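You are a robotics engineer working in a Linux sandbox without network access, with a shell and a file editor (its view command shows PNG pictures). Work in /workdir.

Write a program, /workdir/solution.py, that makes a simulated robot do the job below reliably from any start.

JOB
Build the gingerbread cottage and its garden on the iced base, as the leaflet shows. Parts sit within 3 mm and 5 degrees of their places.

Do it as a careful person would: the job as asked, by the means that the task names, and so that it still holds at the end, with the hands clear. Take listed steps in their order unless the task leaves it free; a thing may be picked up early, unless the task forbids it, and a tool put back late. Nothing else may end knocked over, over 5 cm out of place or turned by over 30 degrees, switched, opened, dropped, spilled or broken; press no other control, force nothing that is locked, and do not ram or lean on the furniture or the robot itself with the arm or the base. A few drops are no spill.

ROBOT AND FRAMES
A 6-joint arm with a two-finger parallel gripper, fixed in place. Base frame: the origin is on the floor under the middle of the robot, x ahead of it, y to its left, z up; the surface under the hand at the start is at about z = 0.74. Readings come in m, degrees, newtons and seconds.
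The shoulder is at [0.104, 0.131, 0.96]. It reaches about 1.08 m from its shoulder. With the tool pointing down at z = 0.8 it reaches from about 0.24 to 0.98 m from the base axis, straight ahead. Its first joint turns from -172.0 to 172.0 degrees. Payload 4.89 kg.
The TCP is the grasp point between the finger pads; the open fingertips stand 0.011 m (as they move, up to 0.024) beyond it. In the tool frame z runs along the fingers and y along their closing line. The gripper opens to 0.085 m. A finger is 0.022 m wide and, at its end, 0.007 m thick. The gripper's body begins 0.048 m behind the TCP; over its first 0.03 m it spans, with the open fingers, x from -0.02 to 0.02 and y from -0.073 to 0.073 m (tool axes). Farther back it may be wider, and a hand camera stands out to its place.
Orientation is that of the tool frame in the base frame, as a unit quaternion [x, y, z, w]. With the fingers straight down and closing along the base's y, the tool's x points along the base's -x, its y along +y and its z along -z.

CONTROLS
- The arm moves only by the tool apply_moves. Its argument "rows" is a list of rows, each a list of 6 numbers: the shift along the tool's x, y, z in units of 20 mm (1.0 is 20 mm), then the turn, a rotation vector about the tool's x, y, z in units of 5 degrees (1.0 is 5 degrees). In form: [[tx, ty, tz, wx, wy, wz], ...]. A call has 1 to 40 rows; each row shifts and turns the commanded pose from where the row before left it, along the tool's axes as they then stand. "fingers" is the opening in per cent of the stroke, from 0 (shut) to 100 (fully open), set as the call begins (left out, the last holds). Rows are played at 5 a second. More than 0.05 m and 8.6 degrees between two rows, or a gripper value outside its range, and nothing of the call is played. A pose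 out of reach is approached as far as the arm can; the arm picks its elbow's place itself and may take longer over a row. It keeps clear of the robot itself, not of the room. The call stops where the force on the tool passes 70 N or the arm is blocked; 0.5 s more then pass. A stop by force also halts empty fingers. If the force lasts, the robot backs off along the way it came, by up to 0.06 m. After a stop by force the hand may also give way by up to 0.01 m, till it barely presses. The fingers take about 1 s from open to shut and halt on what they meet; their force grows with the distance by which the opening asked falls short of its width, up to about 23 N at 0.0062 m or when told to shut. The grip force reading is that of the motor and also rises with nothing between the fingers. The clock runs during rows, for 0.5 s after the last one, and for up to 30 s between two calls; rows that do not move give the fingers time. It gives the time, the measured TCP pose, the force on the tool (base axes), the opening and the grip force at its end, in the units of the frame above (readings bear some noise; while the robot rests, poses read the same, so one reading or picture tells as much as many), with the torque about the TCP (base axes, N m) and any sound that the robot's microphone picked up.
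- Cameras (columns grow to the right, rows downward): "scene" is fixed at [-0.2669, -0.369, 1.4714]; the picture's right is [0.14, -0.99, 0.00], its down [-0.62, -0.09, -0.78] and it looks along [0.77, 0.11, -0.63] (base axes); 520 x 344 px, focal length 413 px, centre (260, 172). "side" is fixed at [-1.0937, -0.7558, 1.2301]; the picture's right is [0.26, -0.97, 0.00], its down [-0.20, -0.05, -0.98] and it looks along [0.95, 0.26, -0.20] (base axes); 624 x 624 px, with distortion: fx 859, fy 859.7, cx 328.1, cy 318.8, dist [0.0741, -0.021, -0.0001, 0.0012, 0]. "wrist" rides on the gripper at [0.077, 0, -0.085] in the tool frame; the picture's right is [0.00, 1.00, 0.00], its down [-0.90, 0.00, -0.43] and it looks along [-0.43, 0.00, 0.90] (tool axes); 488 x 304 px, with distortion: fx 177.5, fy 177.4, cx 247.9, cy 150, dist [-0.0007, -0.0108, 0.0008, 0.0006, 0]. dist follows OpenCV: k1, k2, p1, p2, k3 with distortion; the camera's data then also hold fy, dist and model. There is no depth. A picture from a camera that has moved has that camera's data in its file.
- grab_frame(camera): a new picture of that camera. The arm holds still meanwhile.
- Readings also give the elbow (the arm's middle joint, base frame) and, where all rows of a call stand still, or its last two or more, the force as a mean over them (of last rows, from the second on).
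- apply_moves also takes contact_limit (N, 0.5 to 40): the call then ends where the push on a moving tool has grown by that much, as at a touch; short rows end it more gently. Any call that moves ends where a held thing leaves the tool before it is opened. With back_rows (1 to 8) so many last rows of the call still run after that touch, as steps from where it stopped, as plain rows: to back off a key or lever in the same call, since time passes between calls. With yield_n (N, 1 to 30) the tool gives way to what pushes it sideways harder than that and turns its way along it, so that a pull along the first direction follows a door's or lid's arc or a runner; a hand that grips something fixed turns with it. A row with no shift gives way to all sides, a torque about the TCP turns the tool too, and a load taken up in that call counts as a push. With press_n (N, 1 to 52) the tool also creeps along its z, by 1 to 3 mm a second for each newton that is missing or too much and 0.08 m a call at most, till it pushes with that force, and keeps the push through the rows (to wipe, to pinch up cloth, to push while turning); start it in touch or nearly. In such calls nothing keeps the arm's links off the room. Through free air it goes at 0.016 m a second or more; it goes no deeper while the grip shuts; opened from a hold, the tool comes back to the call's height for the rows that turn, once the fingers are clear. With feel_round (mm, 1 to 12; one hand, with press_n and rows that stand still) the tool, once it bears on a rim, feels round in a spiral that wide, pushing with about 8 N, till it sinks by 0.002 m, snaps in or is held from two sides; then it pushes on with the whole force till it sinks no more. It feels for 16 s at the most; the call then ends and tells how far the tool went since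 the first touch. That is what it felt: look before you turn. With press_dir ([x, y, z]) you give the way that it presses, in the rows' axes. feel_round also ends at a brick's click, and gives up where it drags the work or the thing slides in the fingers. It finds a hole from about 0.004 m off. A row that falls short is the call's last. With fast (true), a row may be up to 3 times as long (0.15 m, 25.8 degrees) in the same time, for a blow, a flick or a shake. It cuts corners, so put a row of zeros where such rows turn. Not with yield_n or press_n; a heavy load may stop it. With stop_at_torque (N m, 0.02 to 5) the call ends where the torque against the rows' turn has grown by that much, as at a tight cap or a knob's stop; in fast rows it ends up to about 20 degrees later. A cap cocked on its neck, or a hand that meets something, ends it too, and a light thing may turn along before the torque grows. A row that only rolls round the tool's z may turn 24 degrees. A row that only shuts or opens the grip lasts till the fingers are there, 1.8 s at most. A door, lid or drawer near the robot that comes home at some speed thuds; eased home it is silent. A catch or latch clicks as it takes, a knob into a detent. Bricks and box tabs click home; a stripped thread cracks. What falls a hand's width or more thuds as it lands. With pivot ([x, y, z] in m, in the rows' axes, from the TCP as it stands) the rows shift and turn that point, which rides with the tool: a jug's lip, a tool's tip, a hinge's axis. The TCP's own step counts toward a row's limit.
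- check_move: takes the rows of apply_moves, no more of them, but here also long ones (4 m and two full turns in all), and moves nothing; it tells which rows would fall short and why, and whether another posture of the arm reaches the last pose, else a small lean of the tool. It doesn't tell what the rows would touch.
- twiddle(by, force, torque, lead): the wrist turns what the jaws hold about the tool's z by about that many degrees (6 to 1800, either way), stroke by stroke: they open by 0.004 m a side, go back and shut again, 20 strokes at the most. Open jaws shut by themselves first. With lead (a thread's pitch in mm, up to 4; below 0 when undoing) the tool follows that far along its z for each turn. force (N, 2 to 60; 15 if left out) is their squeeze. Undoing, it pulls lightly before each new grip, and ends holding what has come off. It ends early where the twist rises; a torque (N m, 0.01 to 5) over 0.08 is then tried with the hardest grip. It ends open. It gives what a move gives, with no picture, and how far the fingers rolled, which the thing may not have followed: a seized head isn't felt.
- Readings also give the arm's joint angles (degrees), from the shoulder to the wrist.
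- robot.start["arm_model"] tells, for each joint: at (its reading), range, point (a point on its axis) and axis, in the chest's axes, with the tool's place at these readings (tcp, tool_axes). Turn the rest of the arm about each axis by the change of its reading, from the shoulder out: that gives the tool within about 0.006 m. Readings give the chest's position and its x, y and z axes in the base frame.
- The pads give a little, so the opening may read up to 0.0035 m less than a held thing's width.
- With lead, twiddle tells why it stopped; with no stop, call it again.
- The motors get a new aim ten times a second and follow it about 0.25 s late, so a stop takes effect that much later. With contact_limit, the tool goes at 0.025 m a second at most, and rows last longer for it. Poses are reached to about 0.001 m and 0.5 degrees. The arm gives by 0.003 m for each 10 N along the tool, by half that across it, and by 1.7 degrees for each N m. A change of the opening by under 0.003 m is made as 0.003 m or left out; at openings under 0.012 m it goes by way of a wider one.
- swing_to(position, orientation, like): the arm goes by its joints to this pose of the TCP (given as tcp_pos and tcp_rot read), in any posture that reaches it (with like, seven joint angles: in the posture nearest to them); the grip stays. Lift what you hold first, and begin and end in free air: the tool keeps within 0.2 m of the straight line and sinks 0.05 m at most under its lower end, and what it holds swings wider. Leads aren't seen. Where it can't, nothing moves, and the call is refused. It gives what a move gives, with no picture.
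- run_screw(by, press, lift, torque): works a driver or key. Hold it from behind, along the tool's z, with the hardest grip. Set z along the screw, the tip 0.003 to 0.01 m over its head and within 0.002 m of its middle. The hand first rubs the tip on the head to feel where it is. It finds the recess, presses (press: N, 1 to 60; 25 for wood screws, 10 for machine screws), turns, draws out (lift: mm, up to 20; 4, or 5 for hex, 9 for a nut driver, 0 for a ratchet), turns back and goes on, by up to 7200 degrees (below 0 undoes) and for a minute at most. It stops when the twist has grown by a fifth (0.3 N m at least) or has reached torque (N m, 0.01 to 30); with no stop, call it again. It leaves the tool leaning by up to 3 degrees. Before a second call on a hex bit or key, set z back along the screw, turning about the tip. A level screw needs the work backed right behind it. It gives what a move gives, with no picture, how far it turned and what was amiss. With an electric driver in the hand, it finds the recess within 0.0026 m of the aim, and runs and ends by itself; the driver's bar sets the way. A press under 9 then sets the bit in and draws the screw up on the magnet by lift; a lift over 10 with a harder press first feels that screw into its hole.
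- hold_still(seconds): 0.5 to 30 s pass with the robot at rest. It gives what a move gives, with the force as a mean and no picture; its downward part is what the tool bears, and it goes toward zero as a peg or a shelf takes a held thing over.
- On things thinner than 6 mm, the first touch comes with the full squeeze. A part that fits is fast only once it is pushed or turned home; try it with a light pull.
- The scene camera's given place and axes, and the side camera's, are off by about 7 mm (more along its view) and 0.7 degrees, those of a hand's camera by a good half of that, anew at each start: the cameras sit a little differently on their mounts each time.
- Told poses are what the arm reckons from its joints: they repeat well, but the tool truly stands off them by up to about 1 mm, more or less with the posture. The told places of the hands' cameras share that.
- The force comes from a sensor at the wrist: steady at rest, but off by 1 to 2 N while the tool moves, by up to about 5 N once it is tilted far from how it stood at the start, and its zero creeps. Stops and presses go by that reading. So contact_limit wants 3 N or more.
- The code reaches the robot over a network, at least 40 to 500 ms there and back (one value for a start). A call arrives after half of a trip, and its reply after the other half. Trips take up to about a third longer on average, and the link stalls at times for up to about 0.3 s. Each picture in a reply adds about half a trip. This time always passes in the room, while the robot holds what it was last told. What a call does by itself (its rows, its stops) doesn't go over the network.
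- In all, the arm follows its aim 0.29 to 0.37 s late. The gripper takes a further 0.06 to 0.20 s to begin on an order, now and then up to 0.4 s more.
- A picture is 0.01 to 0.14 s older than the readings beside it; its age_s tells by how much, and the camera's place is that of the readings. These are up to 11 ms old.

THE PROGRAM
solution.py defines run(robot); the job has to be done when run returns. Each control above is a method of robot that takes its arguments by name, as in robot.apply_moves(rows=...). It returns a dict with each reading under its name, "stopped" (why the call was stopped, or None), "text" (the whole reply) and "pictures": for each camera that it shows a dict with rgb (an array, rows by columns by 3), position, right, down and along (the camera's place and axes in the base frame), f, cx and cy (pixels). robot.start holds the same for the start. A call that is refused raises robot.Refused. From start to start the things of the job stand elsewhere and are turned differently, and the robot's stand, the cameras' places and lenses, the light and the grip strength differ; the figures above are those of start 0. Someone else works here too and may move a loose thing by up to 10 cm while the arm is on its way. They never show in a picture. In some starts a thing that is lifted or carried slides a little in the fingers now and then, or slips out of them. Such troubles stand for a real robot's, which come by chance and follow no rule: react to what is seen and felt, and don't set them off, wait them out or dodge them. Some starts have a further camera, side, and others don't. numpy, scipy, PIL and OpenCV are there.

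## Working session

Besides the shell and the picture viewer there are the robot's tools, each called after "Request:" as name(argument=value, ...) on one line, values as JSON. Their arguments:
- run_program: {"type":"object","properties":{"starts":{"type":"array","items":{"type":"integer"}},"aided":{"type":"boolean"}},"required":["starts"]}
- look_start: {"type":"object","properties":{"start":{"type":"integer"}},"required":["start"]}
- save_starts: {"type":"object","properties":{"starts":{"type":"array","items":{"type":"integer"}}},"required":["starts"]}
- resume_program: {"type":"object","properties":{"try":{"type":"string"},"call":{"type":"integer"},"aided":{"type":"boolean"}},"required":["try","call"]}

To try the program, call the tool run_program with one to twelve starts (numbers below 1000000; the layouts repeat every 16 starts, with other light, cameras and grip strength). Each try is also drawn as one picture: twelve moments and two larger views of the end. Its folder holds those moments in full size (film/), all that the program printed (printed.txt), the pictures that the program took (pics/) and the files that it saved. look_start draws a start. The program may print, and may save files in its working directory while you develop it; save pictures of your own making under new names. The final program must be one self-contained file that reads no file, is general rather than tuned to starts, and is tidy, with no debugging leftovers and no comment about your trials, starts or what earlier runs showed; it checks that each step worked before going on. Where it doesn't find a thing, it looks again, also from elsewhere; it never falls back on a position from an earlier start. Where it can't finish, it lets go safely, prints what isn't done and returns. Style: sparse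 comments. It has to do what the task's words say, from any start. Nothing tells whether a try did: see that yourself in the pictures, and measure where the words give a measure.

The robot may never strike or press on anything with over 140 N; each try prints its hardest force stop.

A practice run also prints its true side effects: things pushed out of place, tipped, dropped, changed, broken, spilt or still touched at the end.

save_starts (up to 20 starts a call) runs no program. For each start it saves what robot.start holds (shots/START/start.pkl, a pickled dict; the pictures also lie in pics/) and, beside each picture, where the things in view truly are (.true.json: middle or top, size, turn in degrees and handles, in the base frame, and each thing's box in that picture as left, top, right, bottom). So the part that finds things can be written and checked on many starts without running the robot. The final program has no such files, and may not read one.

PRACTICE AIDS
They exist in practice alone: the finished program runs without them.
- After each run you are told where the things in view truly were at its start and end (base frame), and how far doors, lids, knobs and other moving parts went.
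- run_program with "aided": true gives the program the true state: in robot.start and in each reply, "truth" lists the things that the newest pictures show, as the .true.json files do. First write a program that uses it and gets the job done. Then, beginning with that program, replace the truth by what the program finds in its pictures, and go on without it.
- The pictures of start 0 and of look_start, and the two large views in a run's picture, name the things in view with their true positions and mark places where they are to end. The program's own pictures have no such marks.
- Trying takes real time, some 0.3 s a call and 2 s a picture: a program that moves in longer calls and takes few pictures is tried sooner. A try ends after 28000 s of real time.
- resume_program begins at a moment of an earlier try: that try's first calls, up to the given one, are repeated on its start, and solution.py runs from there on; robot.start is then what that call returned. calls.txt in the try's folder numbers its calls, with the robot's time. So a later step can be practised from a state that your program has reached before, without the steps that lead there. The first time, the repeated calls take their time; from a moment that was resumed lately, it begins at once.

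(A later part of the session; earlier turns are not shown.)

View /workdir/runs/061_start511/film.png

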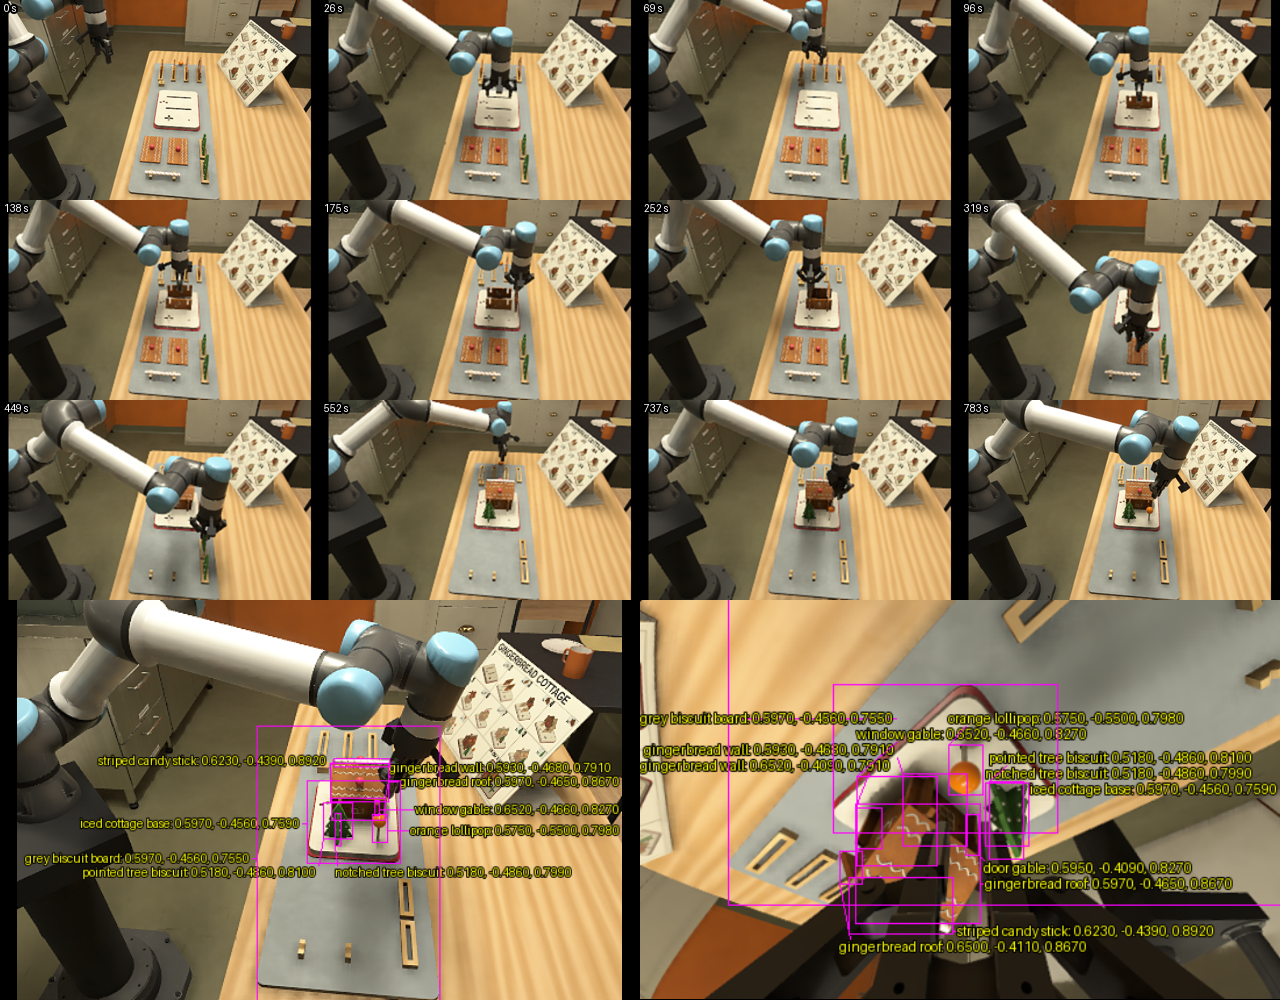

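```bash
cd /workdir && sed -n 420,900p solution.py
```

```text
def around(pose, **spans):
    """Poses near this one; x, y, z shift along its axes and rx, ry, rz turn about them."""
    steps = [span(*spans[key]) if key in spans else [0.0] for key in ('x', 'y', 'z', 'rx', 'ry', 'rz')]
    steps = np.array(list(itertools.product(*steps)))
    moves = np.tile(np.eye(4), (len(steps), 1, 1))
    moves[:, :3, 3] = steps[:, :3]
    moves[:, :3, :3] = Rotation.from_rotvec(steps[:, 3:], degrees=True).as_matrix()
    return pose @ moves


def jitter(count, shift, turn):
    moves = np.tile(np.eye(4), (count, 1, 1))
    moves[:, :3, 3] = RANDOM.normal(0, shift, (count, 3))
    moves[:, :3, :3] = Rotation.from_rotvec(RANDOM.normal(0, turn, (count, 3)), degrees=True).as_matrix()
    return moves


def refine(views, shape, pose, doubt, others=(), reaches=(3, 2, 1.5, 1.5), pivot=None):
    """Fits the pose to the edges. Gives the pose and the share of edges that it explains."""
    doubt, pivot = np.array(doubt, float), pose if pivot is None else pivot
    free = doubt > 0
    values = np.zeros(free.sum())

    def moved(values):
        step = np.zeros(6)
        step[free] = values
        return pivot @ frame(step[:3], step[3:]) @ inv(pivot) @ pose

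    for reach in reaches:
        matches = [view.match(shape, moved(values), others, reach) for view in views]
        weight = np.concatenate([m[3] for m in matches])
        if weight.sum() < 8:
            return pose, 0.0

        def misses(values):
            now = moved(values)
            return np.concatenate([((view.project(carry(now, points)) - found) * normals).sum(1)
                                   for view, (points, found, normals, _) in zip(views, matches)])

        for _ in range(4):
            miss = misses(values)
            slope = np.column_stack([(misses(values + step) - miss) / 0.01 for step in 0.01 * np.eye(len(values))])
            trust = weight / (1 + (miss / (0.25 * reach)) ** 2) ** 2
            normal = slope.T @ (slope * trust[:, None]) + np.diag(doubt[free] ** -2)
            values = values - np.linalg.solve(normal, slope.T @ (trust * miss) + values * doubt[free] ** -2)
    return moved(values), float(np.mean((weight > 0.2) & (abs(misses(values)) < 0.8)))


def spot_base(view, height, centre, reach, grain):
    """Matches the base's pattern in the picture as seen from above. Gives a score and the board's pose."""
    grid = np.stack(np.meshgrid(span(reach, grain), span(reach, grain)), -1) + centre
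    colours, seen = view.colours(np.dstack([grid, np.full(grid.shape[:2], height + ICING)]))
    if seen.sum() < 100:
        return -1.0, None
    white = np.log(colours.min(2) + 20)
    white[~seen] = np.median(white[seen])
    pattern = np.full((341, 341), -0.5, np.float32)
    cv2.rectangle(pattern, (170 - 105, 170 - 75), (170 + 105, 170 + 75), 0.0, 40)
    cv2.rectangle(pattern, (170 - 105, 170 - 75), (170 + 105, 170 + 75), 0.0, -1)
    cv2.fillPoly(pattern, [np.round(cut + 170).astype(np.int32) for cut in CUTS], -1.2)
    pattern = cv2.GaussianBlur(pattern, (0, 0), grain / 2)
    used = np.zeros_like(pattern)
    used[170 - 110:170 + 111, 170 - 140:170 + 141] = 1
    steps = span(180, grain)
    local = np.stack(np.meshgrid(steps, steps), -1)
    best = (-1.0, None)
    for yaw in range(0, 360, 3):
        pixels = local @ yawed((0, 0, 0), yaw)[:2, :2] + 170
        scores = cv2.matchTemplate(white, View.sample(pattern, pixels), cv2.TM_CCOEFF_NORMED,
                                   mask=View.sample(used, pixels, cv2.INTER_NEAREST))
        scores[~(abs(scores) <= 1)] = -1
        row, column = np.unravel_index(scores.argmax(), scores.shape)
        if scores[row, column] > best[0]:
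            place = grid[row + len(steps) // 2, column + len(steps) // 2]
            best = (float(scores[row, column]), yawed((*place, height), yaw))
    return best


def is_red(rgb):
    red, green, blue = np.moveaxis(rgb + 4, -1, 0)
    return (red > 1.9 * green) & (blue > 0.72 * green) & (red > 60)


def is_orange(rgb):
    red, green, blue = np.moveaxis(rgb + 4, -1, 0)
    return (blue < 0.3 * red) & (green > 0.36 * red) & (green < 0.8 * red) & (red > 0.55 * np.percentile(red, 70))


def is_brown(rgb):
    red, green, blue = np.moveaxis(rgb + 4, -1, 0)
    return (green > 0.36 * red) & (green < 0.7 * red) & (blue < 0.8 * green) & (blue < 0.5 * red)


def is_green(rgb):
    red, green, blue = np.moveaxis(rgb + 4, -1, 0)
    return (green > 1.25 * red) & (green > 1.4 * blue)


def patch(view, test, known):
    """A picture that is 1 where the colour shows, -1 where it doesn't, and 0 on the fingers and known parts."""
    covered = 1 - view.free
    for shape, pose in known:
        rims = shape.edges(carry(inv(pose), view.eye))
        if len(rims):
            pixels = np.round(view.project(carry(pose, rims[:, :3]))).astype(np.int32)
            cv2.fillConvexPoly(covered, cv2.convexHull(pixels), 1)
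    covered = cv2.dilate(covered, DISC)
    mask = cv2.morphologyEx(cv2.medianBlur(test(view.rgb).astype(np.uint8), 3), cv2.MORPH_CLOSE, DISC) * (1 - covered)
    cv2.drawContours(mask, cv2.findContours(mask, cv2.RETR_EXTERNAL, cv2.CHAIN_APPROX_NONE)[0], -1, 1, -1)
    return (2 * mask.astype(np.float32) - 1) * (1 - covered)


def climb(rate, poses, sizes, counts):
    """A narrowing random search from the best of these poses. Gives those that are left, the best first."""
    scores = rate(poses)
    for size, count in zip(np.geomspace(*sizes, 20), np.geomspace(*counts, 20).astype(int)):
        poses = poses[np.argsort(-scores)[:count], None]
        trials = np.concatenate([poses, poses @ jitter(60, 0.5 * size, size)], 1)
        rates = rate(trials)
        poses, scores = trials[np.arange(count), rates.argmax(1)], rates.max(1)
    return poses[np.argsort(-scores)]


def best_covers(views, patches, shape, point):
    """Poses near the point in which a biscuit covers the most of its colour and has the same outline."""
    face = shape.face(np.sqrt(np.prod((shape.high - shape.low)[::2])) / 10) - shape.middle
    rims = shape.rims[shape.rims[:, 1] == shape.half]
    rims = rims[::len(rims) // 50] - (*shape.middle, 0, 0, 0)
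    soft = [cv2.GaussianBlur(mask, (0, 0), 2) for mask in patches]
    apart = [sum(cv2.distanceTransform(np.uint8(mask == side), cv2.DIST_L2, 5) for side in (-1, 1)) for mask in patches]

    def cover(poses):
        points = face @ poses[..., :3, :3].swapaxes(-1, -2) + poses[..., None, :3, 3]
        return sum((abs((unit(view.eye - poses[..., :3, 3]) * poses[..., :3, 1]).sum(-1)) + 0.2)
                   * view.sample(mask, view.project(points)).mean(-1) for view, mask in zip(views, soft))

    def outline(poses):
        score = 4 * cover(poses)
        for view, distances in zip(views, apart):
            sight = (view.eye - poses[..., None, :3, 3]) @ poses[..., :3, :3] - rims[:, :3]
            points = np.broadcast_to(rims[:, :3], sight.shape).copy()
            points[..., 1] *= np.sign(sight[..., 1] * (sight[..., 2] * rims[:, 3] - sight[..., 0] * rims[:, 5]))
            pixels = view.project(points @ poses[..., :3, :3].swapaxes(-1, -2) + poses[..., None, :3, 3])
            score = score - np.minimum(view.sample(distances, pixels), 5).mean(-1)
        return score

    rests = np.array([yawed(point, yaw) @ frame(turn=(lean, 0, 0)) for yaw in range(0, 360, 10) for lean in (0, 45, 90)])
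    poses = climb(cover, np.vstack([rests @ jitter(len(rests), 10, 10) for _ in range(30)]), (10, 3), (80, 20))
    poses = np.vstack([poses, poses @ frame(turn=(0, 180, 0))])
    return climb(outline, poses, (5, 0.5), (40, 4))[:3] @ frame(-shape.middle)


def striped(views, poses, lanes=(-4.5, 0, 4.5)):
    """The share of the candy stick's length that shows its red stripes on white in each pose."""
    along = (np.arange(64) - 31.5) * STRIPE_PITCH / 8
    wave = np.exp(2j * np.pi * np.arange(8) / 8) / 8
    middle, axis = poses[..., None, :3, 3], poses[..., None, :3, 1]
    score = 0
    for view, lane in itertools.product(views, lanes):
        colours, seen = view.colours(middle + along[:, None] * axis + lane * unit(np.cross(axis, middle - view.eye)))
        red, blue = (np.log((colours[..., k] + 20) / (colours[..., 1] + 20)).reshape(*poses.shape[:-2], 8, 8) for k in (0, 2))
        white = (blue > -0.22) & (red > 0) & seen.reshape(red.shape)
        beats = red @ wave * white.all(-1) * (red.min(-1) < 0.12)
        in_step = (beats * np.exp(-1j * np.angle(beats.sum(-1, keepdims=True)))).real
        score = score + np.tanh(in_step / 0.02).mean(-1)
    return score / len(views) / len(lanes)


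def stripiest(views, points):
    """The pose near these points that looks most like the candy stick, and how much so."""
    poses = np.tile(np.eye(4), (len(points), 1, 1))
    poses[:, :3, 3] = points
    poses[:, :3, :3] = Rotation.from_euler('xz', RANDOM.normal(0, (15, 360), (len(points), 2)), degrees=True).as_matrix()
    rough = climb(lambda poses: striped(views, poses, [0]), poses, (8, 1), (100, 2))[0]
    best = climb(lambda poses: striped(views, poses), around(rough, x=(4, 2), y=(30, 2), z=(6, 2)), (2, 0.3), (20, 1))
    return levelled(best[0]), striped(views, best)[0]


def whitest(views, poses):
    """The one of these poses of the lollipop whose stick is most white beside its surroundings."""
    along = np.arange(-62, -18, 2.0)[:, None]
    score = np.zeros(len(poses))
    for view in views:
        middle = poses[:, None, :3, 3] + along * poses[:, None, :3, 2]
        aside = 5.5 * unit(np.cross(poses[:, None, :3, 2], middle - view.eye))
        (on, seen), (left, _), (right, _) = (view.colours(middle + k * aside) for k in (0, -1, 1))
        lead = np.log((on.min(2) + 20) / (np.maximum(left.min(2), right.min(2)) + 20))
        score += (np.clip(lead, -0.1, 0.2) * seen).sum(1)
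    return poses[score.argmax()]


def blobs(view, test, height, radius):
    """Pixels of round patches of a colour that may be this large, at this height or somewhat above it."""
    mask = cv2.morphologyEx(test(view.rgb).astype(np.uint8), cv2.MORPH_CLOSE, np.ones((3, 3), np.uint8))
    found = []
    for contour in cv2.findContours(mask, cv2.RETR_EXTERNAL, cv2.CHAIN_APPROX_NONE)[0]:
        pixel, sides, _ = cv2.minAreaRect(contour)
        across = 2 * radius * view.focal[0] / carry(inv(view.pose), view.at_height(pixel, height))[2]
        if 0.45 * across < min(sides) + 1 < 2.2 * across and max(sides) < 3 * across:
            found.append(pixel)
    return found


def middles(mask):
    """Pixels in the middle of the larger pieces of a patch."""
    _, _, stats, centres = cv2.connectedComponentsWithStats(cv2.erode(np.uint8(mask > 0), np.ones((2, 2), np.uint8)))
    return list(centres[1:][stats[1:, cv2.CC_STAT_AREA] > 50])


def crossings(views, marks, tolerance):
    """Points where lines of sight nearly meet, through a marked pixel in each view."""
    found = []
    for pixels in itertools.product(*marks):
        across = [np.eye(3) - np.outer(ray, ray) for ray in (view.ray(pixel) for view, pixel in zip(views, pixels))]
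        point = np.linalg.lstsq(sum(across), sum(matrix @ view.eye for matrix, view in zip(across, views)), rcond=None)[0]
        if all(np.linalg.norm(matrix @ (point - view.eye)) < tolerance for matrix, view in zip(across, views)):
            found.append(point)
    return found


def calibrate(views, boards, start):
    """The camera's mount and the board's pose that agree best with boards, each view's own fit, and the usual miss."""
    seen = [inv(view.told) @ board for view, board in zip(views, boards)]

    def unpack(values):
        return frame(values[:3], values[3:6]), start @ yawed(values[6:9], values[9])

    def misses(values):
        mount, board = unpack(values)
        errors = [inv(board) @ view.told @ mount @ pose for view, pose in zip(views, seen)]
        return np.concatenate([np.r_[error[:3, 3] / 0.5, turn_of(error) / 0.1] for error in errors] + [3 * values[3:6]])

    fit = least_squares(misses, least_squares(misses, np.zeros(10)).x, loss='soft_l1')
    return (*unpack(fit.x), float(np.median(abs(fit.fun))))


# ---------------------------------------------------------------- the arm

STILL = [0.0] * 6
TRAVEL_STEP = 30.0
FINE_STEP = 3.0


def hand_balls(opening):
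    """Rows of centre and radius that cover the hand and its camera, in the tool frame."""
    tip, inner = fingertip(opening), opening / 2
    balls = []
    for side in (-1, 1):
        balls += [(x, side * (inner + y), tip - 0.5, 0.5) for x in (-10.5, -3.5, 3.5, 10.5) for y in (0.5, 6.5)]
        balls += [(x, side * (inner + 4 + 0.2 * back), tip - back, 4)
                  for x in (-7, 0, 7) for back in (4, 10, 16, 22, 28, 34)]
        joint, knuckle = np.array([inner + 22, tip - 48]), np.array([51 + 0.12 * opening, -63 - 0.27 * opening])
        links = [joint + (knuckle - joint) * k for k in np.linspace(-0.15, 1, 6)] + [(inner + 10, tip - 40)]
        balls += [(x, side * y, z, 9) for x in (-8, 8) for y, z in links]
        balls += [(x, side * (inner / 2 + 10), z, 11) for x in (-9, 9) for z in (-40, -55, -70)]
    balls += [(0, 0, z, 42) for z in range(-92, -250, -25)]
    return np.array(balls + [(86, 0, -102, 28), (55, 0, -128, 22)], float)


def at_ease(joints):
    """Whether the arm is far enough from the robot's body and from its full stretch to move any way."""
    return joints[0] > -98 and joints[3] > 32


class Arm:
    def __init__(self, robot):
        self.robot = robot
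        model = robot.start['arm_model']
        chest = np.array(robot.start['chest position']) * 1000
        self.zero, self.limits = np.array(model['at']), np.array(model['range'])
        self.points, self.axes = np.array(model['point']) * 1000 + chest, np.array(model['axis'])
        x_axis, _, z_axis = model['tool_axes']
        self.rest = from_axes(np.array(model['tcp']) * 1000 + chest, x_axis, z_axis)
        self.note(robot.start)
        self.aim = self.tool
        self.holding, self.guard = False, {}

    def note(self, reply):
        self.tool = frame(np.array(reply['tcp_pos']) * 1000,
                          Rotation.from_quat(reply['tcp_rot']).as_rotvec(degrees=True))
        self.joints = np.array(reply['joint angles'], float)
        self.opening = reply['gripper_width'] * 1000
        self.force = np.array(reply.get('mean force') or reply['wrist_force'], float)
        self.squeeze = reply['gripper_force']
        self.stopped = reply['stopped'] or ('out of reach' if 'out of reach' in reply['text'] else None)

    def chain(self, joints):
        """The tool's pose, and a point and the axis of each joint."""
        pose, points, axes = np.eye(4), [], []
        for turn, point, axis in zip(joints - self.zero, self.points, self.axes):
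            points.append(carry(pose, point))
            axes.append(pose[:3, :3] @ axis)
            pose = pose @ frame(point, axis * turn) @ frame(-point)
        return pose @ self.rest, np.array(points), np.array(axes)

    def solve(self, goal, joints):
        for _ in range(12):
            pose, points, axes = self.chain(joints)
            miss = np.r_[goal[:3, 3] - pose[:3, 3], 4 * turn_of(goal @ inv(pose))]
            if np.linalg.norm(miss) < 1:
                within = (joints >= self.limits[:, 0] + 3) & (joints <= self.limits[:, 1] - 3)
                clear = joints[0] > min(-106, self.joints[0] - 3) and joints[3] > 10
                return joints if clear and within[self.axes.any(1)].all() else None
            slope = np.vstack([np.radians(np.cross(axes, pose[:3, 3] - points)).T, 4 * axes.T])
            joints = joints + np.clip(np.linalg.solve(slope.T @ slope + 0.02 * np.eye(7), slope.T @ miss), -25, 25)
        return None

    def link_balls(self, joints):
        tool, points, _ = self.chain(joints)
        links = [(points[3], points[4], 8, 84), (1.3 * points[4] - 0.3 * points[5], points[5], 5, 66),
                 (points[5], carry(tool, (0, 0, -242)), 3, 66)]
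        return np.vstack([np.column_stack([np.linspace(a, b, count), np.full(count, radius)]) for a, b, count, radius in links])

    def route(self, start, joints, goal):
        """A straight way to the goal that the joints allow: a function of progress, and stations on it."""
        quaternion = Rotation.from_matrix(goal[:3, :3] @ start[:3, :3].T).as_quat()
        short = (2 * np.degrees(np.arctan2(quaternion[2], quaternion[3])) + 180) % 360 - 180
        lean = turn_of(yawed((0, 0, 0), -short) @ goal @ inv(start))
        shift = goal[:3, 3] - start[:3, 3]
        for yaw in (short, short - np.copysign(360, short)):
            def way(done, yaw=yaw):
                pose = yawed((0, 0, 0), yaw * done) @ frame(turn=lean * done) @ start
                pose[:3, 3] = start[:3, 3] + shift * done
                return pose

            turn = abs(yaw) + np.linalg.norm(lean)
            stations, now = [], joints
            for done in np.linspace(0, 1, 2 + int(max(turn / 12, np.linalg.norm(shift) / 15)))[1:]:
                now = self.solve(way(done), now)
                if now is None:
                    break
                stations.append((way(done), now))
            else:
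                return way, turn, stations
        return None

    def play(self, poses, **options):
        """Rows count from the commanded pose, which no reading tells, so aim keeps track of it."""
        for first in range(0, len(poses), 40):
            batch = poses[first:first + 40]
            steps = [inv(last) @ pose for last, pose in zip([self.aim] + batch, batch)]
            rows = [[float(v) for v in np.r_[step[:3, 3] / 20, turn_of(step) / 5]] for step in steps]
            self.note(self.robot.apply_moves(rows=rows, **options))
            self.aim = self.tool if self.stopped else batch[-1]
            if self.holding and ('left the tool' in (self.stopped or '') or self.squeeze < 0.4):
                raise Slipped('it slipped out of the fingers')
            if self.stopped:
                return False
        return True

    def move(self, *goals, step=TRAVEL_STEP):
        """Goes through the goals in free air."""
        poses, pose, joints = [], self.aim, self.joints
        for goal in goals:
            found = self.route(pose, joints, goal)
            if found is None:
                raise Trouble('a pose is out of reach')
            way, turn, stations = found
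            count = 1 + int(max(turn / 7.5, gap(pose, goal)[0] / step))
            poses += [way(done) for done in np.linspace(0, 1, count + 1)[1:]]
            pose, joints = goal, stations[-1][1]
        if not self.play(poses + [pose], **self.guard):
            raise Trouble('the arm was stopped: ' + self.stopped)
        miss = inv(self.aim) @ self.tool
        self.aim = self.aim @ frame(0.3 * miss[:3, 3], 0.3 * turn_of(miss))

    def land(self, goal):
        """Comes down exactly on the goal. The joints stick in small moves, so each try starts from above."""
        for _ in range(4):
            self.move(raised(goal, 14), goal, step=8)
            if np.linalg.norm((self.tool - goal)[:2, 3]) + gap(self.tool, goal)[1] < 0.55:
                break

    def feel(self, goal, limit=4.0, step=FINE_STEP):
        """Creeps straight to the goal, or till it touches something. Gives the way left."""
        shift = self.aim[:3, 3] - goal[:3, 3]
        count = 1 + int(np.linalg.norm(shift) / step)
        if self.play([frame(shift * left) @ goal for left in np.linspace(1, 0, count + 1)[1:]], contact_limit=limit):
            return 0.0
        left = (self.tool - goal)[:3, 3] @ unit(shift)
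        self.aim = frame(unit(shift) * left) @ goal
        return left

    def fingers(self, opening, rows=2):
        self.note(self.robot.apply_moves(rows=[STILL] * rows, fingers=float(np.clip(opening / 0.87, 0, 100))))

    def picture(self, camera):
        return self.robot.grab_frame(camera=camera)['pictures'][camera]


# ---------------------------------------------------------------- the robot at the board

DOWN = frame(turn=(0, 180, 0))
HALF_TURN = yawed((0, 0, 0), 180)
RACKS = [frame((-300, y, 0)) for y in (-100, -30, 40, 110)]
GROUND = [(box(1000, 1000, -60, -BOARD_THICKNESS), frame()), (box(420, 150, -BOARD_THICKNESS, 0), frame())]
LEAFLET = Prism([(215, -10), (350, 270), (500, 270), (500, -10)], 600), yawed((0, 0, 0), 90)
FITTINGS = [(box(128, 98, 0, ICING - 2), frame()), (box(15, 15, 0, 20), frame((-190, -90, 0))),
            *[(box(75, 13, 0, 12), rack) for rack in RACKS],
            *[(box(44, 12, 0, 12), frame((x, 105, 0))) for x in (225, 325)],
            *[(box(14, 6, 0, 18), frame((355, y, 0))) for y in (-78, -2)]]
FRONT_WAY = (-160, -120), (110, -120)
BACK_WAY = (-160, 125), (110, 125)
SPARE_ICING = np.array([85, 0, ICING])
CARRY_HEIGHT = 22
CARRY_STEP = 14
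GENTLE_BITES = 5 * (0,) + 4 * (0.3,) + 4 * (0.6,) + (1, 1.5)


def hand_down(point, heading):
    """The tool pointing down, with its camera looking toward the heading."""
    return yawed(point, heading) @ DOWN


def tilt(tool):
    return angle(tool[:3, 2], -UP)


def viewpoint(target, heading, elevation, distance, dip):
    """With dip, the target shows by so much above the picture's middle, away from the fingers."""
    return yawed(target, heading) @ frame(turn=(0, 90 + elevation, 0)) @ frame((0, 0, -distance), (0, dip, 0)) @ inv(CAMERA)


def placed(pose, balls):
    return np.column_stack([carry(pose, balls[:, :3]), balls[:, 3]])


def distances(points, things):
    return np.min([shape.distance(carry(inv(pose), points)) for shape, pose in things], axis=0)


def clearance(balls, things):
    return (distances(balls[:, :3], things) - balls[:, 3]).min()


def rim_points(shape):
    return np.vstack([shape.edges(1e4 * np.array(eye))[::2, :3] for eye in ((0, 1, 0), (1, 0.5, -1))])


class Grip:
    """The tool's pose in a part's frame, the part's width there, and how open and from how far back the hand comes.

    The fingers shut by each of the bites in turn past the width, till their force is firm.
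    """
    slack, bites, firm, drop = 15, (3,), 0, 0

    def __init__(self, pose, width, opening, back):
        self.pose, self.width, self.opening = pose, width, opening
        self.lead = -back * UP

    def enter(self, arm, tool):
        return arm.feel(tool, 5, 5) < 2

    def way_out(self, tool):
        return self.lead * 1.2


class Clasp(Grip):
    """Takes a biscuit by its faces."""
    bites, firm = (3, 3.5, 3.5), 9

    def __init__(self, pose, back):
        super().__init__(pose, 7, 24, back)


class Pinch(Grip):
    """Takes a lying biscuit by the edges of an ear, with the hand leaning toward the ear's end.

    The ear's frame has x toward that end and z out of the biscuit's face. The biscuit springs back
    when it is let go, so that is done just clear of the ground.
    """
    bites, firm, drop = (2, 2, 2.5, 3), 10.5, 4

    def __init__(self, ear, lean, width, opening, slack):
        sine, cosine = np.sin(np.radians(lean)), np.cos(np.radians(lean))
        corner = ear @ frame((min(22 * cosine, 6.2 * cosine / max(sine, 0.1)), 0, 0.5), (0, lean, 0))
        super().__init__(corner @ hand_down((-11, 0, fingertip(opening)), 0), width, opening, 0)
        self.along, _, self.out = (inv(self.pose) @ ear)[:3, :3].T
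        self.lead, self.slack = 30 * self.out, slack
```

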